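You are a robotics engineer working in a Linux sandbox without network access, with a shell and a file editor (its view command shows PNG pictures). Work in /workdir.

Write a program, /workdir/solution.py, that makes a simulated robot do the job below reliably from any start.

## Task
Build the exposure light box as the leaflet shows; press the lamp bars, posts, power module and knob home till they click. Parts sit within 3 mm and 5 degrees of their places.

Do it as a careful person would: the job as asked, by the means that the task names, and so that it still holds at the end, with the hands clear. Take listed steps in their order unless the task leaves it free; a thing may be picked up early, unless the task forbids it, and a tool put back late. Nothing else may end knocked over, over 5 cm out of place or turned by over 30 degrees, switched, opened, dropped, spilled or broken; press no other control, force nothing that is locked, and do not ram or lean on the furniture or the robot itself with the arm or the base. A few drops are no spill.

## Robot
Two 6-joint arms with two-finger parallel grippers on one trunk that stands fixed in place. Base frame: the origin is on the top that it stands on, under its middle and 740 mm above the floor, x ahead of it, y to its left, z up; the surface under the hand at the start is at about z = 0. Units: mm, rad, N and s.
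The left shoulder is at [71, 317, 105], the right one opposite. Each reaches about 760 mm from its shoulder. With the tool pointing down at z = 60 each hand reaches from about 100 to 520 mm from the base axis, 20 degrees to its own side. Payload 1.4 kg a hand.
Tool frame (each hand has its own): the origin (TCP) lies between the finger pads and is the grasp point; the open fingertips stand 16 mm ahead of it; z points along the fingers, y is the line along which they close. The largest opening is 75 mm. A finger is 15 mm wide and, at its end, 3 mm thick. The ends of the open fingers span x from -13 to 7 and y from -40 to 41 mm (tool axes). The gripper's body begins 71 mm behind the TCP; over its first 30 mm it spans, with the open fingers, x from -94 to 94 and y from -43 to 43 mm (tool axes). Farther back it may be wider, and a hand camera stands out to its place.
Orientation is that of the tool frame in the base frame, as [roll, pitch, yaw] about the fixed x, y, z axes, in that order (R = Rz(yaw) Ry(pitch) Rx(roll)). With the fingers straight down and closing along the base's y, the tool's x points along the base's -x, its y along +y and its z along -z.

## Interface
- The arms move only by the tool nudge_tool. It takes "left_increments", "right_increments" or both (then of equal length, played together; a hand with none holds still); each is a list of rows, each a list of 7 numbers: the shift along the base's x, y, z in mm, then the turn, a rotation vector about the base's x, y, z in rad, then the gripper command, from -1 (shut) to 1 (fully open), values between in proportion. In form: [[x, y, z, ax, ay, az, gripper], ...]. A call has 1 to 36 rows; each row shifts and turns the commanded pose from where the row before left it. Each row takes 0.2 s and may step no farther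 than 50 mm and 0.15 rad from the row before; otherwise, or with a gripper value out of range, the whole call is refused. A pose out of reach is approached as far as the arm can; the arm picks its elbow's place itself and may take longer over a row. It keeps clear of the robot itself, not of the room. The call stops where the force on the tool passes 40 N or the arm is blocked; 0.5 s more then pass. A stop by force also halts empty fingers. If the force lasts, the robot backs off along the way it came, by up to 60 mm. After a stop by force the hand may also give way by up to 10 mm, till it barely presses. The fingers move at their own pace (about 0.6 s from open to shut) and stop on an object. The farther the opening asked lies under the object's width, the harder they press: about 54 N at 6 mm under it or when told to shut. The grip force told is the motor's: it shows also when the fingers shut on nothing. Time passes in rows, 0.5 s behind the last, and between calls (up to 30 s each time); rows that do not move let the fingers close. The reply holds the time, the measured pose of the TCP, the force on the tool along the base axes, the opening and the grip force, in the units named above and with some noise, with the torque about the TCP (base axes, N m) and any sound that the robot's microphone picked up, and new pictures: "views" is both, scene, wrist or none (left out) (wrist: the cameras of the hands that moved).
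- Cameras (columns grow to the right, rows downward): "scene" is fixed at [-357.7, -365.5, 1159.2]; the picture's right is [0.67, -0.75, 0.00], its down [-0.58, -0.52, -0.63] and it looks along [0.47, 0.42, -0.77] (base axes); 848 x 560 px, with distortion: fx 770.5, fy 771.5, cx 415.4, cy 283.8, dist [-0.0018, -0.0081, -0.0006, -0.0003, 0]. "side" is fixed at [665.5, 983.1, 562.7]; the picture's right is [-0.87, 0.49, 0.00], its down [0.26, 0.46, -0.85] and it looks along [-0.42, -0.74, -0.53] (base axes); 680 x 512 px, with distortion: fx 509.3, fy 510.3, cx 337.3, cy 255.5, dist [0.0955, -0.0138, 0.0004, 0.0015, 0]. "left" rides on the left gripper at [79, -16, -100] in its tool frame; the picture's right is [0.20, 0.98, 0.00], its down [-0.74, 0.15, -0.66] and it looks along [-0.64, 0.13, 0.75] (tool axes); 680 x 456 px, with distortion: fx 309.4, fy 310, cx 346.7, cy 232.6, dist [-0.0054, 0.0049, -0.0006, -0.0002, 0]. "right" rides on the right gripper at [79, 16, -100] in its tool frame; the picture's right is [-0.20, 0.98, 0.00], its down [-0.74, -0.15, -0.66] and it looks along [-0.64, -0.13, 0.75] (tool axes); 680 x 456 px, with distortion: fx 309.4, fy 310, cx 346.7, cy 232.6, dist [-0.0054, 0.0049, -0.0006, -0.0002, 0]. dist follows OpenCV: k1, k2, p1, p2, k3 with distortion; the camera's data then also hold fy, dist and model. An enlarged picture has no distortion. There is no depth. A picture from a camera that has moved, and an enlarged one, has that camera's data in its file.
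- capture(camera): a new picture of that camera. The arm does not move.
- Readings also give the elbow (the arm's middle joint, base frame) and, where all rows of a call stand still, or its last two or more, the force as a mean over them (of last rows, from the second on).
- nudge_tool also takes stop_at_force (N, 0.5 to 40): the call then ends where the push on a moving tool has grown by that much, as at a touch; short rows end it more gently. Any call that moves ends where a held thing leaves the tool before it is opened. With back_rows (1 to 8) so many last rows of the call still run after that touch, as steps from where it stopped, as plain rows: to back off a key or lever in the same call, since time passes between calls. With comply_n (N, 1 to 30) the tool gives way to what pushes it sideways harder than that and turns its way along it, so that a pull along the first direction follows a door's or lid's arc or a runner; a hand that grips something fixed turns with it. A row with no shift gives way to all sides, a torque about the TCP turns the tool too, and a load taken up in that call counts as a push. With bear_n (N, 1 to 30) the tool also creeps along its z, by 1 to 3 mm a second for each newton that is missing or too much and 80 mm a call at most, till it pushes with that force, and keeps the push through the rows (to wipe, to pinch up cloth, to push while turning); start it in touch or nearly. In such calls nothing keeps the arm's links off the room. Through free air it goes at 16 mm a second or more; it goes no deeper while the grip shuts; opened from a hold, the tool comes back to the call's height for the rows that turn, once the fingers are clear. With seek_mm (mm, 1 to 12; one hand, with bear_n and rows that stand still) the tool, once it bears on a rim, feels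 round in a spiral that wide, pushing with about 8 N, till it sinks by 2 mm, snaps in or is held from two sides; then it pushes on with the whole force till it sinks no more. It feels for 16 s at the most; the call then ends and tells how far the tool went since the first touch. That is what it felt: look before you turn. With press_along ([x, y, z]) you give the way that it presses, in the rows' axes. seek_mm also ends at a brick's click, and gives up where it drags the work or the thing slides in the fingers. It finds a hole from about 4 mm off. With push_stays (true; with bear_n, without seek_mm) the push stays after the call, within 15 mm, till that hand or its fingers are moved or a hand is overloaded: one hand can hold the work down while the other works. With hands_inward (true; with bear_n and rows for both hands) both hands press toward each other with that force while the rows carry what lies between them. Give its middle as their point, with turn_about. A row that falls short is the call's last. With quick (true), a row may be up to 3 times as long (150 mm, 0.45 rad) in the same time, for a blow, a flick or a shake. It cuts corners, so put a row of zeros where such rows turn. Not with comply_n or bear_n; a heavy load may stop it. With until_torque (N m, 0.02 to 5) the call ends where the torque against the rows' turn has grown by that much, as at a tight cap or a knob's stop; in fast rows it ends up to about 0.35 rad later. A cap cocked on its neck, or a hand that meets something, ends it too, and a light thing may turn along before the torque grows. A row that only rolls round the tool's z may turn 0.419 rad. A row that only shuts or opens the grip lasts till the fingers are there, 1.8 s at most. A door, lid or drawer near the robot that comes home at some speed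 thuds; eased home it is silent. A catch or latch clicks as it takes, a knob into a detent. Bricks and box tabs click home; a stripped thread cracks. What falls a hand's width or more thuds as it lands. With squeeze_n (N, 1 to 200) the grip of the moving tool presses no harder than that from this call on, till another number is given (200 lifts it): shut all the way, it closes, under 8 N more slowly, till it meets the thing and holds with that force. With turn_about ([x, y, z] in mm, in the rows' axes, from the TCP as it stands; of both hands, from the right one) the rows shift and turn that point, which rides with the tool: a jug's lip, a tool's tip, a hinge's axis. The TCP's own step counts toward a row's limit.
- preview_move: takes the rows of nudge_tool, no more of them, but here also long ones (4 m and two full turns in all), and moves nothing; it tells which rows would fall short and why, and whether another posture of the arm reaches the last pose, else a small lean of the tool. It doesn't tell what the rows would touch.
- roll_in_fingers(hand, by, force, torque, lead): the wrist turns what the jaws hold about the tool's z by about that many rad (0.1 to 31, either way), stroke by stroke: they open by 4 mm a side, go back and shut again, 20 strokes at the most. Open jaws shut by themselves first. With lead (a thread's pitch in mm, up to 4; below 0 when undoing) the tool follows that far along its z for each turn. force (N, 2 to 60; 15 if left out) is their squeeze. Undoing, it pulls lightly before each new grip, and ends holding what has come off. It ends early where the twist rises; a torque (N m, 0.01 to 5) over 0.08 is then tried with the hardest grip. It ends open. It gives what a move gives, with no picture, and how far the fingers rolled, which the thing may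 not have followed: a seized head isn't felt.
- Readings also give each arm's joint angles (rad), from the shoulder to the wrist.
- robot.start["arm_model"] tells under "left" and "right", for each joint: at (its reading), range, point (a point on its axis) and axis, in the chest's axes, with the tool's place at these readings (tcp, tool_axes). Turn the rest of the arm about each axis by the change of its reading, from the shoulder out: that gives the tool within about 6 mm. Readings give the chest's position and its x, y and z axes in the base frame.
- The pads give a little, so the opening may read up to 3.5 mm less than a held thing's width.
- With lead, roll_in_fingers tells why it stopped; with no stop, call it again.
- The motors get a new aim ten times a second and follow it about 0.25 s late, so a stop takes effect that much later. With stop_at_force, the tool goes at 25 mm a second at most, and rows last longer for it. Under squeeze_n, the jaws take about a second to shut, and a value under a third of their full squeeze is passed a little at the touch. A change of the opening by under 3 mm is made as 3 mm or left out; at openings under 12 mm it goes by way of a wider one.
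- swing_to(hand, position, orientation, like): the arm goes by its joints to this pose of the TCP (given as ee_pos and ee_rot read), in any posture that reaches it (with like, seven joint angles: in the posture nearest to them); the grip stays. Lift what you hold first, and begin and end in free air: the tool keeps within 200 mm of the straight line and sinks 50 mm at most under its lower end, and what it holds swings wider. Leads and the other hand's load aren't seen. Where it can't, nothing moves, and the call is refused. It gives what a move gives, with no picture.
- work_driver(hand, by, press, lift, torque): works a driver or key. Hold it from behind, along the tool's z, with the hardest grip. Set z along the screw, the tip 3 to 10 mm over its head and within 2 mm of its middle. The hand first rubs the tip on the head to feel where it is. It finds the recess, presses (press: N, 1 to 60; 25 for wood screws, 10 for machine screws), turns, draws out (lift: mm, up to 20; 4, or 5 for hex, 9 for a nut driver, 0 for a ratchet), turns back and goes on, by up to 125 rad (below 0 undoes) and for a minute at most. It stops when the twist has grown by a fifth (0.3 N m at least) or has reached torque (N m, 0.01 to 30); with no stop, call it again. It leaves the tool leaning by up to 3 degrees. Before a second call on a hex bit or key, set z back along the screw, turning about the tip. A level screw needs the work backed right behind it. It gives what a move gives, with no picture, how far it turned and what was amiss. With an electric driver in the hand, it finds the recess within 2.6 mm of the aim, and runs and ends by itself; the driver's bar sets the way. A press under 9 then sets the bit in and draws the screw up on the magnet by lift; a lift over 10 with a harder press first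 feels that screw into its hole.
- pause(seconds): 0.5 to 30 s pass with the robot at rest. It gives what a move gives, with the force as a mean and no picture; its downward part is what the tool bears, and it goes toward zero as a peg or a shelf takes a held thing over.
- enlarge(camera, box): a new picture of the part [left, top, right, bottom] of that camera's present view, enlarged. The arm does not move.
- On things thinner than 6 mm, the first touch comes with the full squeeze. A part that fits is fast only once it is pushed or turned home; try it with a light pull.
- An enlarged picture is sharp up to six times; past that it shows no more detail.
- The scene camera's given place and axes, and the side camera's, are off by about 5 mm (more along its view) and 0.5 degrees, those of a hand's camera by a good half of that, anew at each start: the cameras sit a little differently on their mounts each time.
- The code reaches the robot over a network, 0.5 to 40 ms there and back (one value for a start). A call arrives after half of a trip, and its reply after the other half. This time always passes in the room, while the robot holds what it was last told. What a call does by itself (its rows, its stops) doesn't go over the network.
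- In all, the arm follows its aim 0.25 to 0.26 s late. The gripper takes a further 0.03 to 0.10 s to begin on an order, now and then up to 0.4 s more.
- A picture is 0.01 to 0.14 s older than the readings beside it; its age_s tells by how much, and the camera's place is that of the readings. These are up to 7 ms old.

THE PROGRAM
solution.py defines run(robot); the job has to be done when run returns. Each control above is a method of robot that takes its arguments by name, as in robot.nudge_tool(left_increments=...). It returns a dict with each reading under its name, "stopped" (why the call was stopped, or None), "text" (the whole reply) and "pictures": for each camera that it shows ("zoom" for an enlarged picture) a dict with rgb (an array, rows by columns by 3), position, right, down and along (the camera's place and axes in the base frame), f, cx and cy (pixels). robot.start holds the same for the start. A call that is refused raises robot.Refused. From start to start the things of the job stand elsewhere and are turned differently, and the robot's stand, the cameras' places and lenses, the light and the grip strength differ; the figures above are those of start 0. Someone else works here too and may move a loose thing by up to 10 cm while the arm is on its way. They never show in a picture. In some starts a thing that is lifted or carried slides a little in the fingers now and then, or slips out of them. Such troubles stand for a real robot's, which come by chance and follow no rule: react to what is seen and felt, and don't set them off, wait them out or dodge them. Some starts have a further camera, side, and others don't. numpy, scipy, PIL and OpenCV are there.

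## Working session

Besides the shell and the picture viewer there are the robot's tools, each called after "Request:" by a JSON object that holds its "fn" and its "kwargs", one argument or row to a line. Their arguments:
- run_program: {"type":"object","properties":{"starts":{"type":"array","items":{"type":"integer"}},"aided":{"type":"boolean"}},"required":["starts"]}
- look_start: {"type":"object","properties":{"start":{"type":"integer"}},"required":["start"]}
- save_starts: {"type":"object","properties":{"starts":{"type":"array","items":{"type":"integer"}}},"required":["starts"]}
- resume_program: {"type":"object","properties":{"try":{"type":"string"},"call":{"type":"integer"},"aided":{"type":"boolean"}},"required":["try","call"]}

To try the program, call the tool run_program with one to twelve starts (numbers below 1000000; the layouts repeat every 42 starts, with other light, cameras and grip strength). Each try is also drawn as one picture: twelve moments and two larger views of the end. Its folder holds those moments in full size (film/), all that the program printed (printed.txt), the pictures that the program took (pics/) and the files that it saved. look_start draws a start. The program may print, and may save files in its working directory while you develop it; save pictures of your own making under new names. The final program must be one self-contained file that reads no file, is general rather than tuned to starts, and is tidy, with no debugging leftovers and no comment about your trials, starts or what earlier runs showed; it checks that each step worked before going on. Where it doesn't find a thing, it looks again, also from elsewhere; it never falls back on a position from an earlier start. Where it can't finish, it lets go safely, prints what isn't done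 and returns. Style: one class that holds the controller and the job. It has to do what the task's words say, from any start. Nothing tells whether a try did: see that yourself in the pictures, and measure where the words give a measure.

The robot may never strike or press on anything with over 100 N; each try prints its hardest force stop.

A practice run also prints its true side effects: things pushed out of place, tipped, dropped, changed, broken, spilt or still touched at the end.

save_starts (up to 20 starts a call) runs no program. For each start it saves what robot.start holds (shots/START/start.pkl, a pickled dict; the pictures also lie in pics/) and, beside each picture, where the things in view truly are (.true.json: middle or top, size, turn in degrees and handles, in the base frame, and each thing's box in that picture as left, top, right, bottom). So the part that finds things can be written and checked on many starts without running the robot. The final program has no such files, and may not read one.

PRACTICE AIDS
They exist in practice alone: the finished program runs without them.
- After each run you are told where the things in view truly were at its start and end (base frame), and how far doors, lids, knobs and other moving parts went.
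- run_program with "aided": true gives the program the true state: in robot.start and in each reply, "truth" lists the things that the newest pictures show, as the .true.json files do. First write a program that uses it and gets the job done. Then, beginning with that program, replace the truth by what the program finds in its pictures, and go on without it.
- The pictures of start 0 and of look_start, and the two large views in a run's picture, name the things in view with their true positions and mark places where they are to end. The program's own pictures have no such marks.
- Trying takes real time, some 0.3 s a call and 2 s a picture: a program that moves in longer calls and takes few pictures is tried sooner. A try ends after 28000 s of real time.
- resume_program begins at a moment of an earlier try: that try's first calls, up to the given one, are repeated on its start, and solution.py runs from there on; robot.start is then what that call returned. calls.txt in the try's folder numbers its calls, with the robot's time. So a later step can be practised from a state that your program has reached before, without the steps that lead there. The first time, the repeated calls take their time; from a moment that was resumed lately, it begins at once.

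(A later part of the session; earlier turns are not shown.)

```bash
cd /workdir && cat src/d_vision.py src/e_search.py src/m_class.py
```

```text
# ---------------------------------------------------------------- pictures

# Doubts about a pose, as shifts and turns in kit axes.
ROUGHLY, CLOSELY = (5, 5, 1.5, 0.04, 0.04, 0.1), (2, 2, 1.5, 0.03, 0.03, 0.03)


def shot_of(picture):
    """A picture with its camera's data and its colour gradients."""
    axes = np.array([picture[k] for k in ('right', 'down', 'along')], float).T
    image = cv2.GaussianBlur(np.asarray(picture['rgb'], np.float32), (0, 0), 0.8)
    dist = picture.get('dist')
    shot = Record(pose=pose(picture['position'], Rotation.from_matrix(axes).as_matrix()), image=image,
                  focal=np.array([picture['f'], picture.get('fy') or picture['f']]),
                  centre=np.array([picture['cx'], picture['cy']]) - 0.5,
                  dist=np.zeros(5) if dist is None else np.array(dist, float),
                  size=np.array(image.shape[1::-1]), hidden=np.zeros(image.shape[:2], np.uint8), bodies=[],
                  gx=cv2.Sobel(image, cv2.CV_32F, 1, 0, scale=0.125), gy=cv2.Sobel(image, cv2.CV_32F, 0, 1, scale=0.125))
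    shot.noise = max(0.35, float(np.percentile(np.linalg.norm(shot.gx[::3, ::3], axis=2), 40)))
    shot.white = np.percentile(image[::4, ::4], 95, axis=(0, 1)).astype(np.float32) + 1
    return shot


def project(shot, P):
    """Pixels of points in the camera's axes."""
    xy = P[..., :2] / np.maximum(P[..., 2:], 1.0)
    x, y = np.clip(xy[..., 0], -2, 2), np.clip(xy[..., 1], -2, 2)
    k1, k2, p1, p2, k3 = shot.dist
    r = np.minimum(x * x + y * y, 2.2)
    bend = np.stack([2 * p1 * x * y + p2 * (r + 2 * x * x), 2 * p2 * x * y + p1 * (r + 2 * y * y)], -1)
    return (xy * (1 + r * (k1 + r * (k2 + r * k3)))[..., None] + bend) * shot.focal + shot.centre


def fineness(shot, point):
    """Pixels per mm at a point."""
    return shot.focal[0] / np.linalg.norm(point - shot.pose[:3, 3], axis=-1)


def sample(image, uv, mode=cv2.INTER_LINEAR):
    """The image's values at pixels uv (rows, columns, 2)."""
    return cv2.remap(image, np.ascontiguousarray(np.clip(uv, -9999, 9999), np.float32), None, mode)


def in_view(shot, P, border=4, cover=2):
    """Which points, in the camera's axes, lie in the picture and aren't behind an arm (2) or also a finger (1)."""
    uv = project(shot, P)
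    ok = (P[..., 2] > 25) & (uv >= border).all(-1) & (uv < shot.size - border - 1).all(-1)
    px = np.where(ok[..., None], uv + 0.5, 0).astype(int)
    return ok & (shot.hidden[px[..., 1], px[..., 0]] < cover)


def blocked(eye, P, bodies, shrink=0.25):
    """Which lines of sight from eye to the points P pass through bodies, given as (pose, boxes)."""
    hit = np.zeros(len(P), bool)
    for T, boxes in bodies:
        back = inv(T)
        o = carry(back, eye)
        d = carry(back, P) - o
        d = 1 / np.where(np.abs(d) < 1e-9, 1e-9, d)[:, None]
        mid, half = (boxes[:, :3] - o) * d, (boxes[:, 3:] - shrink) * np.abs(d)
        near, far = (mid - half).max(-1), (mid + half).min(-1)
        hit |= ((near < far) & (far > 0) & (near < 1)).any(-1)
    return hit


def showing(shot, form, T, bodies=()):
    """Indices of the edge points of a shape at pose T that the picture should show."""
    eye = shot.pose[:3, 3]
    sight = unit(carry(inv(T), eye) - form.points)
    a, b = (sight * form.face).sum(1), (sight * form.other).sum(1)
    outline = (a * b < 0) & ((np.maximum(a, b) > 0.03) | form.smooth)
    crease = (np.minimum(a, b) >= 0) & (np.maximum(a, b) > 0.15) & ~form.smooth
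    ok = (outline | crease) & (np.abs((sight * form.along).sum(1)) < 0.97)
    ok &= in_view(shot, carry(inv(shot.pose) @ T, form.points))
    i = np.flatnonzero(ok)
    return i[~blocked(eye, carry(T, form.points[i]), [(T, form.boxes), *shot.bodies, *bodies])]


def drawn(shot, form, index, T):
    """Pixels and picture normals of edge points, for the shape's pose T in the camera's axes."""
    P = carry(T, form.points[index])
    uv = project(shot, P)
    t = unit(project(shot, P + 0.2 * form.along[index] @ T[:3, :3].T) - uv)
    return uv, np.c_[-t[:, 1], t[:, 0]]


def edge_profiles(shot, form, index, C, reach):
    """How clearly an edge of the right direction lies at each pixel across the edge points, up to reach pixels off.

    Also gives the exact offsets of those edges, and how much each point counts, which is less where they crowd.
    """
    uv, normal = drawn(shot, form, index, C)
    steps = np.arange(-np.ceil(reach) - 1, np.ceil(reach) + 2)
    at = uv[:, None] + steps[:, None] * normal[:, None]
    gx, gy = sample(shot.gx, at, cv2.INTER_CUBIC), sample(shot.gy, at, cv2.INTER_CUBIC)
    nx, ny = normal[:, :1, None], normal[:, 1:, None]
    across, along = gx * nx + gy * ny, gy * nx - gx * ny
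    tone = form.tone[index]
    strength = np.where(tone.any(1)[:, None], (across * tone[:, None]).sum(2), np.linalg.norm(across, axis=2))
    clean = np.maximum(strength - 1.2 * np.linalg.norm(along, axis=2) - 1.2 * shot.noise, 0)[:, 1:-1]
    low, mid, high = strength[:, :-2], strength[:, 1:-1], strength[:, 2:]
    offsets = steps[1:-1] + np.clip(0.5 * (high - low) / np.maximum(2 * mid - low - high, 1e-6), -1, 1)
    spacing = np.linalg.norm(np.diff(uv, axis=0), axis=1)
    return (clean / (clean + 4 * shot.noise + 2) * (mid >= low) * (mid > high), offsets,
            np.minimum(np.r_[spacing, 5], np.r_[5, spacing]).clip(0, 5) / 5)


def match_edges(shot, form, index, C, reach):
    """For each edge point, the offset and the clearness of the best picture edge within reach, and its weight."""
    clear, offsets, room = edge_profiles(shot, form, index, C, reach)
    best = np.arange(len(index)), (clear * np.exp(-0.7 * (offsets / reach) ** 2)).argmax(1)
    return offsets[best], clear[best], room


def linearised(views, x):
    """For each view that shows its shape: what to match, its pixels per mm, and how far its edges move with x.

    A view is (shot, shape, function from the unknowns x to the shape's pose, bodies that may hide it).
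    """
    for shot, form, place, bodies in views:
        back, T = inv(shot.pose), place(x)
        index = showing(shot, form, T, bodies)
        if len(index) > 1:
            uv, normal = drawn(shot, form, index, back @ T)
            near = np.array([back @ place(x + d) for d in np.eye(len(x)) * 1e-4])
            P = form.points[index] @ np.swapaxes(near[:, :3, :3], 1, 2) + near[:, None, :3, 3]
            slopes = ((project(shot, P) - uv) * normal).sum(2).T / 1e-4
            yield (shot, form, index, back @ T), shot.focal[0] / np.linalg.norm(P[0].mean(0)), slopes


def hunt(views, spread):
    """The unknowns, anywhere within about twice their spread, that put most edges of the shapes on picture edges."""
    random, tables = np.random.default_rng(0), []
    for match, _, slopes in linearised(views, np.zeros(len(spread))):
        reach = int(np.clip(2.5 * np.linalg.norm(slopes * spread, axis=1).max(), 3, 150))
        clear, _, room = edge_profiles(*match, reach)
        some = random.permutation(len(room))[:350]
        votes = np.minimum(3 * clear[some], 1) * room[some, None] * len(room) / len(some)
        tables.append((np.float32(votes), np.float32(slopes[some] * spread), reach))
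    best = np.zeros((1, len(spread)), np.float32)
    for scatter, keep in ((1.2, 40), (0.3, 12), (0.12, 4), (0.05, 1)):
        tries = best[random.integers(len(best), size=1200)] + scatter * random.normal(size=(1200, len(spread)))
        tries = np.vstack([best, np.float32(tries)])
        score = -0.5 * (tries ** 2).sum(1)
        for votes, slopes, reach in tables:
            width = 2 * int(max(1, reach * scatter / 25)) + 1
            votes = cv2.blur(cv2.dilate(votes, np.ones((1, width))), (width, 1))
            at = np.clip(tries @ slopes.T + reach + 0.5, 0, 2 * reach).astype(int)
            score += votes[np.arange(len(votes)), at].sum(1)
        best = tries[np.argsort(-score)[:keep]]
    return best[0] * spread


def fit_edges(views, spread, reaches, x=0):
    """Fits unknowns x, of the given spread about zero, to picture edges within each reach (mm) in turn.

    Gives x and its covariance.
    """
    information = prior = np.diag(np.asarray(spread, float) ** -2)
    x = x + np.zeros(len(prior))
    for reach in reaches:
        rows = []
        for match, scale, slopes in linearised(views, x):
            pixels = max(2.0, reach * scale)
            offset, clear, room = match_edges(*match, pixels)
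            rows.append(np.c_[offset, clear * room, np.full(len(room), pixels), slopes])
        if rows:
            (offset, weight, pixels), J, step = np.vstack(rows).T[:3], np.vstack(rows)[:, 3:], 0 * x
            for narrowing in np.geomspace(1, 6, 5):
                miss = (J @ step - offset) / np.maximum(pixels / narrowing, 0.5)
                w = weight / (1 + miss ** 2) ** 2 / np.maximum(1.0, pixels / 3) ** 2
                information = J.T @ (J * w[:, None]) + prior
                step = np.linalg.solve(information, J.T @ (w * offset) - prior @ x)
            x = x + step
    return x, inv(information)


def support(shot, form, T, bodies=()):
    """How much of a shape's edges shows, the share that the picture bears out, and the share of its right colour."""
    index, C = showing(shot, form, T, bodies), inv(shot.pose) @ T
    if len(index) < 2:
        return 0.0, 0.0, 0.0
    slack = max(1.2, 0.4 * fineness(shot, T[:3, 3]))
    offset, clear, room = match_edges(shot, form, index, C, slack + 0.5)
    share = (np.minimum(clear * 4, 1) / (1 + (offset / slack) ** 4) * room).sum() / (room.sum() + 1)
    right = [[0.5]]
    for colour, box in form.paints:
        P = skin([box * (1, 1, 1, 0.8, 0.6, 0.6)], box[3:].max() / 5)
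        P = P[in_view(shot, carry(C, P), cover=1) & ~blocked(shot.pose[:3, 3], carry(T, P), bodies)]
        if len(P):
            right.append(colour_share(colour, sample(shot.image, project(shot, carry(C, P))[None])[0] / shot.white))
    return room.sum(), share, np.concatenate(right).mean()


def convincing(fit):
    return fit.share > 0.56 and fit.colour > 0.35 and fit.amount > 25


def credit(fit):
    """How well a fit is borne out; in doubt, a part is taken to stand upright."""
    return fit.evidence * (1.15 if fit.pose[2, 2] > 0.7 else 1)


def examine(form, T, shots, bodies, spread, frame=None):
    """Fits a shape from a guess in the shots that show it best, each of which may be aimed a little off.

    spread is the doubt about the guess, in the frame or else about the shape's middle in kit axes.
    Gives the pose and how well the shots bear it out.
    """
    middle = carry(T, form.points.mean(0))
    worth = [len(showing(shot, form, T, bodies)) * min(fineness(shot, middle), 2.5) for shot in shots]
    shots = [shots[i] for i in np.argsort(worth)[::-1][:4] if worth[i] > 0]
    frame = pose(middle) if frame is None else frame
    local = inv(frame) @ T
    at = lambda x: nudged(frame, x[:6]) @ local
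    place = lambda x, k: shifted(at(x), shots[k].pose[:3, :2] @ x[6 + 2 * k:8 + 2 * k])
    views = [(shot, form, functools.partial(place, k=k), bodies) for k, shot in enumerate(shots)]
    spread = np.r_[spread, np.repeat([shot.doubt for shot in shots], 2)]
    x, covariance = fit_edges(views, spread, (2.5, 1.5, 1, 0.5), hunt(views, spread))
    amount, share, colour = np.reshape([support(s, form, where(x), bodies) for s, _, where, _ in views], (-1, 3)).T
    shares = share.tolist()
    share, colour = (float(amount @ v / (amount.sum() + 1)) for v in (share, colour))
    return Record(pose=at(x), share=share, colour=colour, amount=amount.sum(), doubt=np.sqrt(np.diag(covariance))[:6], views=[(s.name, round(a), round(h, 2), x[6 + 2 * k:8 + 2 * k].round(1).tolist()) for k, (s, a, h) in enumerate(zip(shots, amount, shares))],
                  evidence=amount.sum() * (share - 0.25) * min(colour, 0.55))


def plan_view(shots, middle, half, cell, relief=True):
    """The pictures laid over each other as seen from above; with relief, heights count from the ground.

    Gives the cells' places as complex numbers, and a function of a height and a colour's name (or 'edge')
    that tells the spectrum of how much of it is there. An edge's direction counts twice in its phase.
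    """
    counts = [fft.next_fast_len(int(2 * h / cell)) for h in half]
    x, y = np.meshgrid(*[(c + (np.arange(n) - n / 2) * cell).astype(np.float32) for c, n in zip(middle, counts)])
    base = ground(np.dstack([x, y])) * relief

    @functools.lru_cache(2)
    def slices(z):
        found = []
        for shot in shots:
            P = carry(inv(shot.pose), np.dstack([x, y, base + z])).astype(np.float32)
            seen = cv2.erode(in_view(shot, P, cover=1).astype(np.uint8), np.ones((3, 3)))
            if seen.any():
                far = np.linalg.norm(P, axis=2)
                fine = shot.focal[0] / far
                image = cv2.GaussianBlur(shot.image, (0, 0), max(0.3, 0.3 * cell * np.median(fine[seen > 0])))
                weight = seen * (max(shot.pose[2, 3] - z, 1) / far) ** 2 * np.minimum(fine, 1)
                found.append((sample(image, project(shot, P)) / shot.white, weight.astype(np.float32)))
        return found

    @functools.lru_cache(None)
    def layer(z, what):
        total, weights = np.zeros(x.shape, np.complex64), 0.03
        for rgb, weight in slices(z):
            if what == 'edge':
                tone = np.log(rgb + 0.08)
                slope = (cv2.Scharr(tone, -1, 1, 0) + 1j * cv2.Scharr(tone, -1, 0, 1)) / 32
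                value = -(slope ** 2).sum(2) / ((np.abs(slope) ** 2).sum(2) + 0.008)
            else:
                value = colour_share(what, rgb)
            total, weights = total + value * weight, weights + weight
        return fft.fft2((total / weights).astype(np.complex64))

    return Record(places=x + 1j * y, layer=layer, cell=cell)


def probes(form, T, cell):
    """What a plan view shows of a shape at pose T: for each height and layer, places and their weights."""
    R, spot = T[:3, :3], lambda P: P[:, 0] + 1j * P[:, 1]
    P, along = carry(T, form.points), form.along @ R.T
    spacing = np.linalg.norm(np.diff(P, axis=0), axis=1)
    length = np.minimum(np.r_[spacing, 4], np.r_[4, spacing])
    length *= (np.maximum(form.face @ R[2], form.other @ R[2]) > 0.7) & (np.abs(along[:, 2]) < 0.7) & ~form.smooth
    level = np.round(P[:, 2] / 4) * 4
    found = [(z, 'edge', spot(P[level == z]), (spot(along).conj() ** 2 * length / length.sum())[level == z])
             for z in np.unique(level) if length[level == z].sum() > 0.12 * length.sum()]
    for colour in dict(form.paints):
        boxes = [box for name, box in form.paints if name == colour]
        low, high = np.percentile(carry(T, skin(boxes, 999)), (0, 100), axis=0)
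        z = np.round((0.25 * low[2] + 0.75 * high[2]) / 4) * 4
        grid = np.mgrid[low[0] - 12:high[0] + 12:cell / 2, low[1] - 12:high[1] + 12:cell / 2].reshape(2, -1).T
        local = carry(inv(T), np.c_[grid, np.full(len(grid), (low[2] + high[2]) / 2)])
        away = np.min([box_distance(local, box) for box in boxes], 0)
        inside, around = away < 0, (away > 4) & (away < 12)
        weight = (inside / inside.sum() - 0.6 * around / around.sum()) / len(dict(form.paints))
        found.append((z, colour, spot(grid)[inside | around], weight[inside | around]))
    return sorted(found, key=lambda probe: probe[0])


def sweep(plan, form, T, count, span=2 * np.pi):
    """The likeliest poses, with their scores, of a shape that lies as at T but shifted and turned on the table."""
    wanted, size = probes(form, T, plan.cell), plan.places.shape
    radius = np.linalg.norm(carry(T, form.points)[:, :2], axis=1).max()
    best, turn = np.full(size, -9.0), np.zeros(size)
    n = int(span * radius / (1.6 * plan.cell)) + 1
    for yaw in (np.arange(n) - (n - 1) / 2) * span / n:
        total = 0
        for z, what, at, weight in wanted:
            p = -at * np.exp(1j * yaw) / plan.cell
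            kernel = np.zeros(size, np.complex64)
            np.add.at(kernel, (np.round(p.imag).astype(int) % size[0], np.round(p.real).astype(int) % size[1]),
                      (weight * (np.exp(-2j * yaw) if what == 'edge' else 1)).astype(np.complex64))
            total = total + fft.fft2(kernel) * plan.layer(z, what)
        score = fft.ifft2(total).real
        turn[score > best] = yaw
        best = np.maximum(best, score)
    peaks = np.flatnonzero(best >= cv2.dilate(best, np.ones((5, 5))))
    return [(best.flat[i], flat(plan.places.flat[i].real, plan.places.flat[i].imag, 0, turn.flat[i]) @ T)
            for i in peaks[np.argsort(-best.flat[peaks])[:count]]]


# ---------------------------------------------------------------- the controller and the job


class LightBoxBuilder:
    """Drives the two arms and builds the box. Poses are in kit axes, and joints are true ones unless called read."""

    def __init__(self, robot):
        self.robot = robot
        self.random = np.random.default_rng(1)
        self.plate, self.kinds = plate_shape(), kit_kinds()
        self.stand = np.eye(4)
        self.fixtures = [(np.eye(4), np.array([solid(0, 0, -40, 80, 3000, 3000), solid(800, 0, 0, 270, 600, 3000)]))]
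        self.parts = [Record(kind=sort, pose=None, seat=None, seen_by=None) for sort in self.kinds for _ in sort.seats]
        self.sightings, self.heard, self.headroom, self.dither = [], '', 0, 0.0
        self.arms = {hand: Record(name=hand, error=np.zeros(24), stand=np.eye(4), band=FRICTION_LAG.copy(), bias=np.zeros(6),
                                  way=np.zeros(6), lead=np.zeros(6), grip=1.0, part=None, hold=None, width=0.0) for hand in SIDE}
        self.absorb(robot.start)
        self.cameras = {name: shot_of(picture) for name, picture in robot.start['pictures'].items()}
        for name, camera in self.cameras.items():
            camera.mount = inv(self.arms[name].read_pose) @ camera.pose if name in SIDE else camera.pose
        for arm in self.arms.values():
            arm.aim = arm.read.copy()

    # ------------------------------------------------------------ readings

    def absorb(self, reply):
        """Takes in a reply. The tool's pose is read more finely than the joints, so it refines them."""
        weight = np.r_[[15.0] * 3, [2000.0] * 3]
        for hand, arm in self.arms.items():
            arm.read_pose = pose(reply[hand + '_ee_pos'], Rotation.from_euler('xyz', reply[hand + '_ee_rot']).as_matrix())
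            q = joints_of(hand, reply[hand + '_joint angles'])
            J = jacobian(hand, q) * weight[:, None]
            miss = motion(tool_pose(hand, q), arm.read_pose) * weight
            arm.read = q + np.linalg.solve(J.T @ J + np.eye(6) * 700 ** 2, J.T @ miss)
            arm.force, arm.opening = np.array(reply[hand + '_ft_force']), reply[hand + '_opening']
            if arm.part:
                arm.part.pose = self.tool(arm) @ arm.hold
        self.heard += reply['text']

    def joints(self, arm):
        return true_joints(arm.read, arm.error)

    def tool(self, arm, q=None):
        return arm.stand @ tool_pose(arm.name, self.joints(arm) if q is None else q)

    def solve(self, arm, T):
        """Joints for tool poses, and their room to the limits."""
        q, room = solve_arm(arm.name, inv(arm.stand) @ T)
        read = q - arm.error[:6]
        return q, np.minimum(room, np.minimum(read - JOINT_LOW, JOINT_HIGH - read).min(-1))

    def other(self, arm):
        return next(a for a in self.arms.values() if a is not arm)

    # ------------------------------------------------------------ moving

    def send(self, arm, aims, **how):
        """Plays joint commands as rows of tool increments. Gives the reason if the robot stopped them."""
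        rows, last = [], arm.aim
        for aim in np.clip(aims, JOINT_LOW, JOINT_HIGH):
            d = motion(tool_pose(arm.name, last), tool_pose(arm.name, aim))
            n = int(max(np.linalg.norm(d[:3]) / 49, np.linalg.norm(d[3:]) / 0.148)) + 1
            rows += [np.r_[d / n, arm.grip].tolist()] * n
            last = aim
        arm.aim = last
        for i in range(0, len(rows), 36):
            reply = self.robot.nudge_tool(**{arm.name + '_increments': rows[i:i + 36]}, **how)
            self.absorb(reply)
            stopped = reply['stopped'] or next((v for k, v in reply.items() if 'out of reach' in k), None)
            if stopped:
                arm.aim, (arm.bias, arm.way, arm.lead) = arm.read.copy(), np.zeros((3, 6))
                return stopped
        return None

    def follow(self, arm, path, rest=1, force=None):
        """Goes along joints given row by row, leading each joint by its friction.

        With a force, the soft joints are led further, so that the fingertips come to push with it.
        Without one the tool is in free air, and what it falls short by is made up for from then on.
        """
        path = np.asarray(path)
        push = np.zeros(3) if force is None else force @ arm.stand[:3, :3] / 1000
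        leads = np.linspace(arm.lead, push @ jacobian(arm.name, path[-1], PAD)[:3] / STIFFNESS, len(path) + 1)[1:]
        aims, way, last, start = [], arm.way, arm.read, arm.read
        for goal, lead in zip(read_joints(path, arm.error), leads):
            moving = np.abs(goal - last) > 3e-4
            way, last = np.where(moving, np.sign(goal - last), way), np.where(moving, goal, last)
            aims.append(last + arm.bias + way * arm.band + lead)
        stopped = self.send(arm, aims + aims[-1:] * rest)
        if stopped:
            raise RuntimeError(f'the {arm.name} arm was stopped: {stopped}')
        if force is None:
            short = np.clip(last - arm.read, -0.04, 0.04)
            turned_back = (way * arm.way < 0) & (np.abs(last - start).max() < 0.05)
            band = np.clip(arm.band + np.clip(0.25 * way * short, -0.001, 0.001) * turned_back, 0.001, 0.05)
            arm.bias, arm.band = arm.bias + short - way * (band - arm.band), band
        arm.way, arm.lead = way, leads[-1]

    def straight(self, arm, T, pace=20, **how):
        """Moves the tool in a straight line."""
        start = self.tool(arm)
        d = gap(start, T)
        n = int(np.linalg.norm(d[:3]) / 8 + np.linalg.norm(d[3:]) / 0.05) + 1
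        q, room = self.solve(arm, np.array([nudged(start, d * k / n) for k in range(1, n + 1)]))
        if room.min() < -0.06:
            raise RuntimeError(f'a pose is out of reach of the {arm.name} arm')
        self.follow(arm, paced(arm.name, [self.joints(arm), *q], pace), **how)

    def settle(self, arm, T, within=0.4, tries=6):
        """Brings the tool to a pose in free air, as exactly as asked."""
        for _ in range(tries):
            d = gap(self.tool(arm), T)
            if max(np.linalg.norm(d[:3]), 80 * np.linalg.norm(d[3:])) < within:
                return
            self.straight(arm, T)

    def fingers(self, arm, opening, rows=3, **how):
        arm.grip = float(np.clip(2 * opening / FULL_OPEN - 1, -1, 1))
        self.send(arm, [arm.aim] * rows, **how)

    # ------------------------------------------------------------ keeping clear

    def bodies(self, *without):
        """All that stands about, as (pose, boxes)."""
        lying = [(p.pose, p.kind.hull) for p in self.parts if p.pose is not None and not any(p is w for w in without)]
        return [*self.fixtures, (self.stand, MAST), *lying]

    def balls(self, arm, q=None, opening=None):
        middles, radii, T = robot_balls(arm.name, self.joints(arm) if q is None else q,
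                                        arm.opening if opening is None else opening)
        return carry(arm.stand, middles), radii, arm.stand @ T

    def clearance(self, arm, q, opening, bodies, load=None, alone=False):
        """For each row of joints, the least distance of the arm and its load (points in tool axes) from anything."""
        P, r, T = self.balls(arm, q, opening)
        foot = slice(len(HAND), len(HAND) + 6)
        room = ball_distance(P[:, HAND_CORE], r[HAND_CORE], P[:, foot], r[foot]) - 5
        Q, s, _ = self.balls(self.other(arm), parked(self.other(arm).name) if alone else None)
        near = np.r_[HAND_CORE, len(HAND):len(s)]
        moving = np.r_[:len(HAND), len(HAND) + 2:len(r)]
        P, r = P[:, moving], r[moving]
        if load is not None:
            P = np.concatenate([P, load @ np.swapaxes(T[:, :3, :3], 1, 2) + T[:, None, :3, 3]], 1)
            r = np.r_[r, np.ones(len(load))]
        return np.min([room, ball_distance(P, r, Q[near], s[near]) - 5, body_distance(P, r, bodies),
                       (P[..., 2] - r).min(1) - self.headroom], 0)

    def route(self, arm, goal):
        """A clear path by the joints to the goal, as its corners."""
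        start, bodies = self.joints(arm), self.bodies(arm.part)
        load = None if arm.part is None else carry(arm.hold, arm.part.kind.skin)
        check = lambda q: self.clearance(arm, q, arm.opening, bodies, load)
        ends = check(np.array([start, goal])) - 2
        paths = [[start, goal]]
        for scale in np.geomspace(0.1, 0.9, 240):
            detour = self.random.normal(size=(2, 6)) * (0.4, 0.5, 0.5, 0.5, 0.4, 0.4) - (0, 1, 0.2, 0, 0, 0)
            via = start + np.outer(np.sort(self.random.beta(0.5, 0.5, 2)), goal - start) + scale * detour
            paths.append([start, *np.clip(via, JOINT_LOW + 0.15, JOINT_HIGH - 0.1), goal])
        paths.sort(key=lambda corners: np.linalg.norm(np.diff(corners, axis=0), axis=1).sum())
        for margin, corners in itertools.product((25, 12, 4), paths if ends[1] > -2 else ()):
            q = np.vstack([np.linspace(a, b, int(np.abs(b - a).max() / 0.04) + 2) for a, b in zip(corners, corners[1:])])
            gone = np.abs(q[:, None] - np.array([start, goal])).max(2)
            need = np.minimum((np.minimum(ends, margin) + 4 * margin * gone).min(1), margin)
            if (check(q[2::5]) > need[2::5]).all() and (check(q) > need).all():
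                return corners
        raise RuntimeError(f'no clear way for the {arm.name} arm')

    def travel(self, arm, goal, rest=1):
        """Takes the arm to the given joints round all things, after moving the other arm off if need be."""
        for last in (False, True):
            try:
                return self.follow(arm, paced(arm.name, self.route(arm, goal), 44 if arm.part is None else 34), rest)
            except RuntimeError as trouble:
                trace('travel:', trouble)
                if last or not any(word in str(trouble) for word in ('no clear way', 'would meet')):
                    raise
                self.park(self.other(arm))

    def park(self, arm, *swing):
        goal = parked(arm.name, *swing)
        if np.abs(goal - self.joints(arm)).max() > 0.1:
            self.follow(arm, paced(arm.name, self.route(arm, goal), 44))
```

```bash
cd /workdir && cat src/n_look.py src/o_find.py src/p_plan.py src/q_handle.py
```

```text
    # ------------------------------------------------------------ looking

    def eye(self, name, q=None):
        """The pose of a camera."""
        if name not in SIDE:
            return self.stand @ self.cameras[name].mount
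        return self.tool(self.arms[name], q) @ nudged(self.cameras[name].mount, self.arms[name].error[12:18])

    def mask(self, shot, name, depth=np.inf):
        """Notes in a shot what the robot hides, as far as it is nearer than depth."""
        shot.hidden[:], shot.bodies = 0, []
        for arm in self.arms.values():
            P, r, T = self.balls(arm)
            boxes = finger_boxes(arm.opening)
            shot.bodies.append((T, boxes))
            for finger in np.split(boxes, 2):
                corners = carry(inv(shot.pose) @ T, skin(finger, 999, 1.5))
                if corners[:, 2].min() > 5:
                    cv2.fillConvexPoly(shot.hidden, cv2.convexHull(project(shot, corners).astype(np.int32)), 1)
            P = carry(inv(shot.pose), P)
            solid_part = np.r_[HAND[:, 4] == 0, np.ones(len(r) - len(HAND), bool)]
            for i in np.flatnonzero(solid_part & (P[:, 2] > 1.5 * r + 10) & (P[:, 2] < depth + r)
                                    & (np.abs(P[:, :2]).max(1) < 2 * P[:, 2])):
                size = int(shot.focal[0] * (r[i] + 3) / P[i, 2])
                cv2.circle(shot.hidden, project(shot, P[i]).astype(int).tolist(), size, 2, -1)

    def picture(self, name, around=None):
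        """A new shot, enlarged to the given points if they take up little of the view."""
        camera, eye, depth, box = self.cameras[name], self.eye(name), np.inf, None
        if around is not None:
            P = carry(inv(eye), around)
            uv, depth = np.clip(project(camera, P), 0, camera.size), P[:, 2].mean()
            half = camera.size / 2 * max((np.ptp(uv, axis=0) / camera.size).max(), 1 / 5)
            middle = np.clip((uv.min(0) + uv.max(0)) / 2, half, camera.size - half)
            if half[0] < 0.4 * camera.size[0]:
                box = np.r_[middle - half, middle + half].round().astype(int).tolist()
        if box:
            shot = shot_of(self.robot.enlarge(camera=name, box=box)['pictures']['zoom'])
        else:
            shot = shot_of(self.robot.capture(camera=name)['pictures'][name])
        shot.name, shot.pose, shot.white, shot.doubt = name, eye, camera.white, 0.8 if name in SIDE else 1.5
        self.mask(shot, name, depth)
        return shot

    def pictures(self, names, points, margin):
        """Shots of the points and their surroundings, from the named cameras and the fixed ones that see them."""
        around = np.vstack([points + margin * step for step in (EX, -EX, EY, -EY)])
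        shots = []
        for name, camera in self.cameras.items():
            camera.pose = self.eye(name)
            P = carry(inv(camera.pose), points)
            self.mask(camera, name, P[:, 2].mean())
            if (name in names or name not in SIDE) and in_view(camera, P).mean() > 0.1:
                shots.append(self.register(self.picture(name, around), points.mean(0)))
        return shots

    def register(self, shot, spot):
        """Corrects a shot's pose by what it shows of the plate, and notes the doubt that is left at a spot."""
        hiding = [(p.pose, p.kind.hull + (0, 0, 0, 0.6, 0.6, 0.6)) for p in self.parts if p.pose is not None]
        place = lambda x: turned(np.eye(4), x, spot)
        x, covariance = fit_edges([(shot, self.plate, place, hiding)], [shot.doubt] * 3 + [0.003] * 3, (2, 1, 0.5, 0))
        shot.pose = inv(place(x)) @ shot.pose
        across = shot.pose[:3, :2]
        shot.doubt = 0.1 + np.sqrt(np.linalg.eigvalsh(across.T @ covariance[:3, :3] @ across).max())
        shot.note = x[:3].round(1).tolist(), round(shot.doubt, 2)
        return shot

    def fit_plate(self, shot, T):
        """Fits the plate from a guess. Gives the fit's support, the pose as seen, and that pose's covariance."""
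        for reaches in ((14, 9, 5, 3), (2, 0, 0)):
            view = (shot, self.plate, functools.partial(nudged, T), [])
            x, covariance = fit_edges([view], (25, 25, 25, 0.06, 0.06, 0.08), reaches)
            T = nudged(T, x)
        whole = min(1, len(showing(shot, self.plate, T)) / len(self.plate.points) / 0.6)
        return Record(share=support(shot, self.plate, T)[1] * whole, pose=T, covariance=covariance)

    def locate_plate(self, shot, middle=(0, -25), half=(280, 280), span=0.4):
        """The best fit of the plate anywhere in a part of the table."""
        plan = plan_view([shot], middle, half, 5, relief=False)
        best = self.fit_plate(shot, np.eye(4))
        for height in (0, 20, -20, None):
            if best.share < 0.92:
                guesses = ([best.pose @ pose(EY * y) for y in (-36, 36, -72, 72)] if height is None else
                           [T for _, T in sweep(plan, self.plate, pose(EZ * height), 3, span)])
                best = max([best] + [self.fit_plate(shot, T) for T in guesses], key=lambda fit: fit.share)
        return best

    def balance(self, shot, T):
        """Takes the plate's top as the camera's white."""
        P = carry(inv(shot.pose) @ T, skin([solid(x, -25, PLATE_TOP, PLATE_TOP, 10, 220) for x in (-88, 88)], 10))
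        P = P[in_view(shot, P, cover=1)]
        if len(P):
            shot.white[:] = np.percentile(sample(shot.image, project(shot, P)[None])[0], 65, axis=0)

    def find_plate(self):
        """Finds the base plate roughly, from any camera, and sets the kit's axes by it."""
        def fits():
            for swings in SWINGS:
                for arm, swing in zip(self.arms.values(), swings):
                    arm.grip = -0.7
                    self.park(arm, swing)
                for name in sorted(self.cameras, key=lambda n: n in SIDE):
                    yield self.locate_plate(self.picture(name), (450, 0), (480, 800), 2 * np.pi)

        found = next((fit for fit in fits() if fit.share > 0.72), None)
        if found is None:
            raise RuntimeError('the base plate was not found')
        self.stand = inv(flat(*found.pose[:2, 3], 0, heading(found.pose)))
        for arm in self.arms.values():
            arm.stand = self.stand
        self.fixtures = [(np.eye(4), np.array([box])) for box in (TABLE, MAT, BACK_WALL, PLATE)] + [LEAFLET]

    def vantage(self, arm, points, worth, room, near=None, alone=True):
        """The clear posture from which the hand's camera sees the points best, and how good it is.

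        worth gives that from the postures, from which points each sees, and from the lines of sight to them.
        """
        camera, now = self.cameras[arm.name], self.joints(arm)
        camera.pose = self.eye(arm.name)
        self.mask(camera, arm.name, 150)
        toward = carry(inv(arm.stand), points) - ARM_FOOT[arm.name]
        q = self.random.uniform((-0.7, -0.8, -0.9, 0.2, -0.9, -1.8), (0.7, 1.2, 1.0, 1.42, 0.9, 1.8), (6000, 6))
        q[:, 0] = np.clip(q[:, 0] + self.random.choice(np.arctan2(toward[:, 1], toward[:, 0]), len(q)), -2.2, 2.2)
        if near is not None:
            scatter = self.random.normal(size=q.shape) * self.random.uniform(0.03, 0.4, (len(q), 1)) * (0.4, 1, 1, 1, 1, 1)
            q = np.clip(near + scatter, JOINT_LOW + 0.1, JOINT_HIGH - 0.1)
        C = self.eye(arm.name, q).astype(np.float32)
        sight = points.astype(np.float32) - C[:, None, :3, 3]
        score = worth(q, in_view(camera, sight @ C[:, :3, :3], 15, 1), sight)
        score *= self.tool(arm, q)[:, 2, 3] > room + 25
        best = np.argsort(-score * np.exp(-0.08 * np.abs(q - now).max(1)))[:250]
        clear = self.clearance(arm, q[best], arm.opening, self.bodies(), alone=alone) > room
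        return (q[best[clear][0]], score[best[clear][0]]) if clear.any() else (now, 0.0)

    def sight_plate(self, arm):
        """Looks at the plate from a posture unlike the earlier ones, and refits the arms' errors. Gives the shot."""
        before = [s.read for s in self.sightings if s.arm is arm]
        spots = skin([solid(0, -25, PLATE_TOP, PLATE_TOP, 270, 270)], 70)[::2]

        def worth(q, seen, sight):
            far = np.linalg.norm(sight.mean(1), axis=1)
            novel = np.min([np.linalg.norm((q - b) * (1, 1, 1, 1.5, 1.5, 0.7), axis=1) for b in before] or [1], 0)
            return seen.mean(1) ** 3 * -sight[:, 0, 2] / far / np.maximum(far, 300) * np.minimum(novel, 2.0) ** 1.5

        self.travel(arm, self.vantage(arm, spots, worth, 45)[0], rest=2)
        shot = self.picture(arm.name, spots * (1.25, 1.25, 1) if len(before) > 1 else None)
        fit = self.locate_plate(shot)
        share, T, covariance = fit.share, fit.pose, fit.covariance
        trace('sight', arm.name, share, gap(np.eye(4), T) * [1, 1, 1, 57, 57, 57], arm.read)
        if share < 0.78:
            return None
        self.balance(shot, T)
        shot.pose = inv(T) @ shot.pose
        lever = np.stack([gap(shot.pose, nudged(np.eye(4), d) @ shot.pose) / 1e-4 for d in np.eye(6) * 1e-4], 1)
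        doubt = lever @ covariance @ lever.T * 0.3 + np.diag(np.r_[[0.4] * 3, [0.002] * 3] ** 2)
        self.sightings.append(Record(arm=arm, read=arm.read, eye=shot.pose, weight=inv(np.linalg.cholesky(doubt))))
        self.refit(arm)
        return shot

    def refit(self, arm):
        """Fits the errors of an arm to all its sightings of the plate."""
        own = [s for s in self.sightings if s.arm is arm]
        foot = pose(ARM_FOOT[arm.name])
        stand = lambda error: nudged(self.stand @ foot, error[18:]) @ inv(foot)

        def misses(u):
            error = u * ARM_SPREAD
            tools = stand(error) @ tool_pose(arm.name, true_joints(np.array([s.read for s in own]), error))
            off = gap(np.array([s.eye for s in own]), tools @ nudged(self.cameras[arm.name].mount, error[12:18]))
            return np.concatenate([u] + [s.weight @ d for s, d in zip(own, off)])

        fit = least_squares(misses, arm.error / ARM_SPREAD, loss='soft_l1', f_scale=2.5, max_nfev=25)
        arm.error = fit.x * ARM_SPREAD
        arm.stand = stand(arm.error)
        trace('  refit rms', np.sqrt(np.mean(fit.fun[24:] ** 2)))

    def calibrate(self):
        """Learns where the hands and all cameras truly are against the plate. Gives the shots taken."""
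        shots = []
        for arm in sorted(self.arms.values(), key=lambda a: np.linalg.norm(carry(self.stand, ARM_FOOT[a.name]))):
            good = (shot for shot in (self.sight_plate(arm) for _ in range(14)) if shot)
            own = list(itertools.islice(good, 8))
            if len(own) < 4:
                raise RuntimeError(f'the {arm.name} camera does not make out the plate')
            shots += own
            trace(arm.name, np.degrees(arm.error[:6]), np.degrees(arm.error[6:12]), arm.error[12:15], np.degrees(arm.error[15:18]), arm.error[18:21], np.degrees(arm.error[21:]), 'band', arm.band * 1000)
            self.park(arm)
        waiting = [name for name in self.cameras if name not in SIDE]
        for swings in SWINGS[:3]:
            for arm, swing in zip(self.arms.values(), swings if waiting else ()):
                self.park(arm, swing)
            for name in list(waiting):
                shot = self.picture(name, skin([PLATE], 999, 50))
                fit = self.locate_plate(shot, span=0.05)
                trace(name, fit.share, gap(np.eye(4), fit.pose) * [1, 1, 1, 57, 57, 57])
                if fit.share > 0.78:
                    self.balance(shot, fit.pose)
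                    self.cameras[name].mount = inv(fit.pose @ self.stand) @ shot.pose
                    waiting.remove(name)
        for name in waiting:
            del self.cameras[name]
        return shots

    def scan(self, shots, points, most):
        """Adds shots from the hands until the points on the table have all been seen well."""
        def quality(seen, sight):
            far = np.linalg.norm(sight, axis=-1)
            return seen * (sight[..., 2] / far) ** 2 * np.minimum(400 / far, 1.2)

        def lacking():
            got = sum(quality(in_view(s, carry(inv(s.pose), points), cover=1), points - s.pose[:3, 3]) for s in shots)
            return np.exp(-2.0 * got) * np.ones(len(points))

        for _ in range(most):
            need = lacking()
            worth = lambda q, seen, sight: (1 - np.exp(-2.0 * quality(seen, sight))) @ need / len(points)
            (q, gain), arm = max(((self.vantage(arm, points, worth, 45), arm) for arm in self.arms.values()
                                  if arm.part is None), key=lambda option: option[0][1])
            trace('scan', arm.name, gain, need.mean(), need.max())
            if gain < 0.02:
                break
            self.park(self.other(arm))
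            self.travel(arm, q, rest=2)
            shots.append(self.picture(arm.name))
        return shots

    def overview(self):
        """Enlarged shots of the whole table from the fixed cameras."""
        tiles = [skin([solid(x, -170, 0, 0, 460, 600)], 999) for x in (-400, 0, 400)]
        return [self.picture(name, tile) for name in self.cameras if name not in SIDE for tile in tiles]

    def table_points(self):
        """Points over the part of the table that the arms can reach."""
        P = skin([solid(0, -170, 0, 0, 1400, 600)], 60)[::2]
        far = np.min([np.linalg.norm(P - carry(self.stand, foot), axis=1) for foot in ARM_FOOT.values()], 0)
        return P[(far < 740) & (far > 90) & (box_distance(P, np.array(PLATE)) > 1)]

    # ------------------------------------------------------------ finding the parts

    def vacant(self, form, T):
        """Whether a shape at pose T is on the table and runs into nothing that is known."""
        P = carry(T, skin(form.boxes, 12, -2))
        return (box_distance(T[:3, 3] * (1, 1, 0), np.array(TABLE)) < 1
                and body_distance(P[P[:, 2] > ground(P) + 1][None], 0, self.bodies()).min(initial=0) > -0.5)

    def search(self, sort, plan, shots):
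        """Gives poses to the parts of a sort that have none, as far as the shots show them."""
        missing = [part for part in self.parts if part.kind is sort and part.pose is None]
        guesses = [laid(sort, T) for rest in sort.rests * bool(missing)
                   for score, T in sweep(plan, sort.form, rest, len(sort.seats) + 2, np.pi) if score > 0.45]
        fits = [examine(sort.form, T, shots, self.bodies(), ROUGHLY) for T in guesses if self.vacant(sort.form, T)]
        for fit in sorted(fits, key=credit, reverse=True):
            if missing and convincing(fit) and self.vacant(sort.form, fit.pose):
                missing.pop().pose = fit.pose
                trace('found', sort.name, fit.share, fit.colour, fit.amount, fit.pose[:3, 3], fit.pose[2, :3])

    def search_rack(self, rack, plan, shots):
        """Finds a filled rack, and so its parts. Tells whether it did."""
        form, boxes, members = rack
        guesses = (shifted(T, EZ * ground(T[:3, 3])) for _, T in sweep(plan, form, np.eye(4), 60))
        for T in itertools.islice((T for T in guesses if self.vacant(form, T)), 10):
            fit = examine(form, T, shots, self.bodies(), (6, 6, 1.5, 0.005, 0.005, 0.04))
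            trace('rack', fit.share, fit.colour, fit.pose[:3, 3])
            if convincing(fit) and fit.colour > 0.62:
                self.fixtures.append((fit.pose, boxes))
                for sort, at in members:
                    next(p for p in self.parts if p.kind is sort and p.pose is None).pose = fit.pose @ pose(at)
                return True
        return False

    def survey(self):
        """Finds the plate, learns the robot's errors and finds the parts. Till then the hands keep above them all."""
        self.find_plate()
        self.headroom = 70
        shots, racks = self.calibrate(), kit_racks(self.kinds)
        for _ in range(3):
            shots = self.scan(shots + self.overview(), self.table_points(), 10)
            plan = plan_view(shots, (0, -130), (720, 380), 4)
            racked = [sort.name for rack in racks for sort, _ in rack[2]]
            for sort in self.kinds[::-1]:
                if sort.name not in racked:
                    self.search(sort, plan, shots)
            racks, shots = [rack for rack in racks if not self.search_rack(rack, plan, shots)], []
            if all(part.pose is not None for part in self.parts):
                break
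        self.headroom = 0

    # ------------------------------------------------------------ planning

    def relays(self, sort, part, count):
        """Random free and level places where a part can be set down to be taken anew."""
        spots = skin([solid(0, -170, 0, 0, 1200, 420)], 20)[::2]
        far = np.min([np.linalg.norm(spots - carry(self.stand, foot), axis=1) for foot in ARM_FOOT.values()], 0)
        found = []
        for x, y, _ in self.random.permutation(spots[(far > 170) & (far < 560)]):
            if len(found) >= count:
                break
            rest = sort.rests[self.random.integers(len(sort.rests)) * (self.random.random() < 0.4)]
            T = flat(x, y, 0, self.random.uniform(0, 2 * np.pi)) @ rest
            P = carry(T, skin(sort.hull, 22, 6))
            under = ground(P)
            if np.ptp(under) == 0 and under[0] < PLATE_TOP:
                P[:, 2] = under[0] + 12
                if body_distance(P[None], 0, self.bodies(part)[2:])[0] > 14:
                    found.append(shifted(T, EZ * under[0]))
        return found

    def stops(self, sort, parts, seat, relays, twists):
        """The poses at which a hand may take or put a part on its way, with what each costs.

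        Each belongs to a place, of which 0 is the seat. With a twist, the fingers meet the part askew and right it.
        """
        found = []

        def add(place, T, rise, take=np.inf, put=np.inf, part=None, twist=np.zeros(3)):
            found.extend(Record(place=place, pose=T @ turn, seat=seat @ turn, rise=rise, take=take, put=put,
                                part=part, twist=twist) for turn in sort.turns)

        for tilt in sort.tilts:
            add(0, tilted(sort, shifted(seat, EZ * sort.entry), EX, tilt), 6, put=25 * tilt + 0.5 * (tilt > 0))
        for (k, part), (roll, yaw) in itertools.product(enumerate(parts, 1), twists):
            add(k, part.pose, 22, take=25 * abs(roll) + 14 * abs(yaw), part=part, twist=np.array([roll, 0, yaw]))
        for k, T in enumerate(relays, 1 + len(parts)):
            add(k, T, 15, take=0, put=4 + 2 * (T[2, 2] < 0.7))
            for roll in (-0.55, 0.55) if len(sort.rests) == 4 and len(sort.turns) == 2 else ():
                add(k, shifted(tilted(sort, T, T[:3, 0], roll), EZ * 2), 15, put=7)
        return found

    def reach_costs(self, arm, stops, grasps, widths):
        """For each stop and grasp, the cost of the arm's posture, and how far the hand stays above the ground."""
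        tools = np.array([tools_at(s.pose, grasps, s.twist) for s in stops])
        rise, floor, skew = np.array([(s.rise, min(ground(s.pose[:3, 3]), s.pose[2, 3]), s.twist[2]) for s in stops]).T
        room = self.solve(arm, tools)[1]
        i, j = np.nonzero(room > 0.025)
        raised, up, height = tools[i, j], tools[i, j, 2], np.zeros(room.shape)
        raised[:, 2, 3] += rise[i]
        room[i, j] = np.minimum(room[i, j], self.solve(arm, raised)[1])
        balls = up[:, :3] @ HAND[:, :3].T + np.outer(up[:, 1] * opening_for(widths[j], skew[i]) / 2, HAND[:, 4])
        height[i, j] = (balls - HAND[:, 3]).min(1, initial=60) + up[:, 3] - floor[i]
        return np.where(room > 0.025, 0.15 / (np.abs(room) + 0.1), np.inf) + 0.6 * (1 + tools[..., 2, 2]), height

    def plan(self, sort, seat, holder=None):
        """The next move of the cheapest way to bring a part of a sort to its seat, by way of relays if need be.

        Gives the arm, the stop to take it at (None if the holder has it already), the stop to put it at, and the grasp.
        """
        arms, grasps, widths, costs = list(self.arms.values()), sort.grasps, sort.widths, sort.costs
        parts = [p for p in self.parts if p.kind is sort and p.pose is not None and p.seat is None and not holder]
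        if holder:
            grasps, widths, costs = np.r_[grasps, [inv(holder.hold)]], np.r_[widths, holder.width], np.r_[costs, np.inf]
        for count, twists, enough in ((0, TWISTS[:1], 8), (60, TWISTS, 25), (200, TWISTS, 99)):
            mover = holder.part if holder else parts[0] if len(parts) == 1 else None
            stops = self.stops(sort, parts, seat, self.relays(sort, mover, count * sort.stands), twists)
            place, take, put = np.array([(s.place, s.take, s.put) for s in stops]).T
            reach, clear = np.array([self.reach_costs(arm, stops, grasps, widths) for arm in arms]).swapaxes(0, 1)
            a, s, g = np.nonzero((reach < np.inf) & (clear > 0.3))
            reach, clear, place = reach[a, s, g], clear[a, s, g], place[s].astype(int)
            reach += self.dither * self.random.random(len(reach))
            checked = np.zeros(len(reach), bool)
            while True:
                cost = reach + np.where(clear > 0.3, 1.5 / (np.abs(clear) + 0.5), np.inf)
                to_go = np.r_[0, np.full(len(stops), np.inf)]
                for _ in range(4):
                    putting, holding = cost + put[s] + to_go[place], np.full((2, len(grasps)), np.inf)
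                    np.minimum.at(holding, (a, g), putting)
                    taking = cost + take[s] + costs[g] + holding[a, g]
                    np.minimum.at(to_go, place, taking)
                first = (a == arms.index(holder)) & (g == len(grasps) - 1) if holder else place <= len(parts)
                totals = np.where(first, putting if holder else taking, np.inf)
                if totals.min(initial=np.inf) > enough:
                    break
                way = [totals.argmin()]
                while place[way[-1]]:
                    last = way[-1]
                    if len(way) % 2 == bool(holder):
                        way.append(np.where(place == place[last], taking, np.inf).argmin())
                    else:
                        way.append(np.where((a == a[last]) & (g == g[last]), putting, np.inf).argmin())
                k = next((k for k in way if not checked[k]), None)
                if k is None:
                    trace('plan', sort.name, totals.min(), [(arms[a[k]].name, stops[s[k]].pose[:3, 3].round().tolist(), round(np.degrees(np.arccos(-(stops[s[k]].pose @ grasps[g[k]])[2, 2].clip(-1, 1)))), round(clear[k], 1), round(stops[s[k]].put, 1) if stops[s[k]].part is None else stops[s[k]].twist.tolist()) for k in way])
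                    return Record(arm=arms[a[way[0]]], take=None if holder else stops[s[way[0]]],
                                  put=stops[s[way[not holder]]], grasp=grasps[g[way[0]]], width=widths[g[way[0]]])
                row = np.flatnonzero((a == a[k]) & (s == s[k]))
                clear[row], checked[row] = self.hand_room(arms[a[k]], stops[s[k]], mover,
                                                          grasps[g[row]], widths[g[row]]), True
        raise RuntimeError(f'no arm can bring a {sort.name} to its place')

    def hand_room(self, arm, stop, mover, grasps, widths):
        """How far an arm stays from everything when it opens its fingers at a stop, for each grasp."""
        bodies, least = self.bodies(stop.part, mover), np.full(len(grasps), 60.0)
        sunk = pose(stop.seat[:3, 3], stop.pose[:3, :3])
        for T, width in itertools.product([stop.pose] + [sunk] * (stop.place == 0), np.unique(widths)):
            some = widths == width
            q, room = self.solve(arm, tools_at(T, grasps[some], stop.twist))
            clear = self.clearance(arm, q, opening_for(width, stop.twist[2]), bodies, alone=True)
            least[some] = np.minimum(least[some], clear * (room > 0.025))
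        return least

    # ------------------------------------------------------------ taking and putting

    def eased(self, arm, T):
        """The tool pose T, leant just so far that it is well within reach."""
        axis = unit(np.cross(T[:3, 3] - carry(arm.stand, ARM_FOOT[arm.name]), EZ))
        angles = np.array(sorted(np.linspace(-0.6, 0.6, 61), key=abs))
        options = np.array([turned(T, np.r_[0, 0, 0, axis * angle], carry(T, PAD)) for angle in angles])
        return options[np.argmax(np.minimum(self.solve(arm, options)[1], 0.03))]

    def rise(self, arm, height, pace=15):
        self.straight(arm, self.eased(arm, shifted(self.tool(arm), EZ * height)), pace)

    def come_over(self, arm, T, height):
        """Brings the tool from anywhere to a height above a pose."""
        self.travel(arm, self.solve(arm, self.eased(arm, shifted(T, EZ * height)))[0])

    def inspect(self, arm, part, T):
        """Looks at a part closely from near the tool pose T, and corrects its pose. Tells whether it is still there."""
        sort, near = part.kind, self.solve(arm, self.eased(arm, shifted(T, EZ * 70)))[0]
        points = carry(part.pose, skin(sort.hull, 30, 6))

        def worth(q, seen, sight):
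            far = np.linalg.norm(sight.mean(1), axis=1)
            return seen.mean(1) ** 3 / np.maximum(far, 200) * np.exp(-np.linalg.norm(q - near, axis=1))

        self.travel(arm, self.vantage(arm, points[::len(points) // 40 + 1], worth, 30, near)[0], rest=2)
        shots, bodies = self.pictures([arm.name], points, 15), self.bodies(part)
        middle = carry(part.pose, sort.middle)
        axis = part.pose[:3, 0] if abs(part.pose[2, 2]) > 0.7 else unit(np.cross(part.pose[:3, 2], EZ))
        rolls = [laid(sort, turned(part.pose, np.r_[0, 0, 0, axis * k * np.pi / 2], middle)) for k in (1, 2, 3)]
        fits = [examine(sort.form, T, shots, bodies, CLOSELY) for T in [part.pose] + rolls * (len(sort.rests) == 4)]
        fit = max(fits, key=credit)
        trace('inspect', sort.name, [round(f.evidence) for f in fits], fit.share, fit.colour, fit.views, 'moved', told(motion(part.pose, fit.pose)), 'true', off(self, sort, fit.pose))
        if convincing(fit):
            part.pose, part.seen_by = fit.pose, arm
        return convincing(fit)

    def take(self, move):
        """Grips a part and lifts it."""
        arm, part = move.arm, move.take.part
        T = tools_at(move.take.pose, move.grasp[None], move.take.twist)[0]
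        least, q = opening_for(move.width, move.take.twist[2]), self.solve(arm, T[None])[0]
        room = lambda opening: min(self.clearance(arm, q, opening, self.bodies(part), alone=True)[0], 3)
        self.fingers(arm, max(np.minimum(least + np.arange(8, -1, -2), FULL_OPEN), key=room), 1)
        height = carry(part.pose, part.kind.skin)[:, 2].max() - carry(T, PAD)[2] + 15
        self.come_over(arm, T, height + 12)
        self.settle(arm, self.eased(arm, shifted(T, EZ * height)), 1.2)
        self.straight(arm, shifted(T, EZ * 2), 10)
        self.settle(arm, T, 0.7, 3)
        trace('at grasp', told(gap(self.tool(arm), T)))
        self.fingers(arm, 0, 5)
        if abs(arm.opening - move.width + 1) > 3:
            raise RuntimeError(f'the fingers missed the {part.kind.name}')
        arm.part, arm.hold, arm.width, part.seen_by = part, inv(move.grasp), move.width, None
        self.rise(arm, move.take.rise, 8)
        self.rise(arm, 25)
        self.sight_hold(arm, (2.5, 0.7, 2.5, 0.02, 0.05, 0.02))

    def sight_hold(self, arm, spread, watcher=None):
        """Measures how the part lies in the fingers. Gives the fit."""
        part = arm.part
        self.send(arm, [arm.aim])
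        shots = self.pictures([arm.name, watcher], carry(part.pose, part.kind.skin), 35)
        fit = examine(part.kind.form, part.pose, shots, self.bodies(part), spread, self.tool(arm) @ pose(PAD))
        trace('hold', arm.opening, fit.share, fit.colour, fit.views, [s.note for s in shots], 'moved', told(motion(part.pose, fit.pose)), 'sd', told(fit.doubt), 'true', off(self, part.kind, fit.pose))
        if convincing(fit):
            part.pose, arm.hold = fit.pose, inv(self.tool(arm)) @ fit.pose
        return fit

    def release(self, arm):
        """Opens the fingers and draws them up and off the part."""
        part, arm.part = arm.part, None
        self.fingers(arm, opening_for(arm.width), 4)
        self.rise(arm, carry(part.pose, part.kind.skin)[:, 2].max() - carry(self.tool(arm), PAD)[2] + 12, 8)
        self.rise(arm, 20)
```

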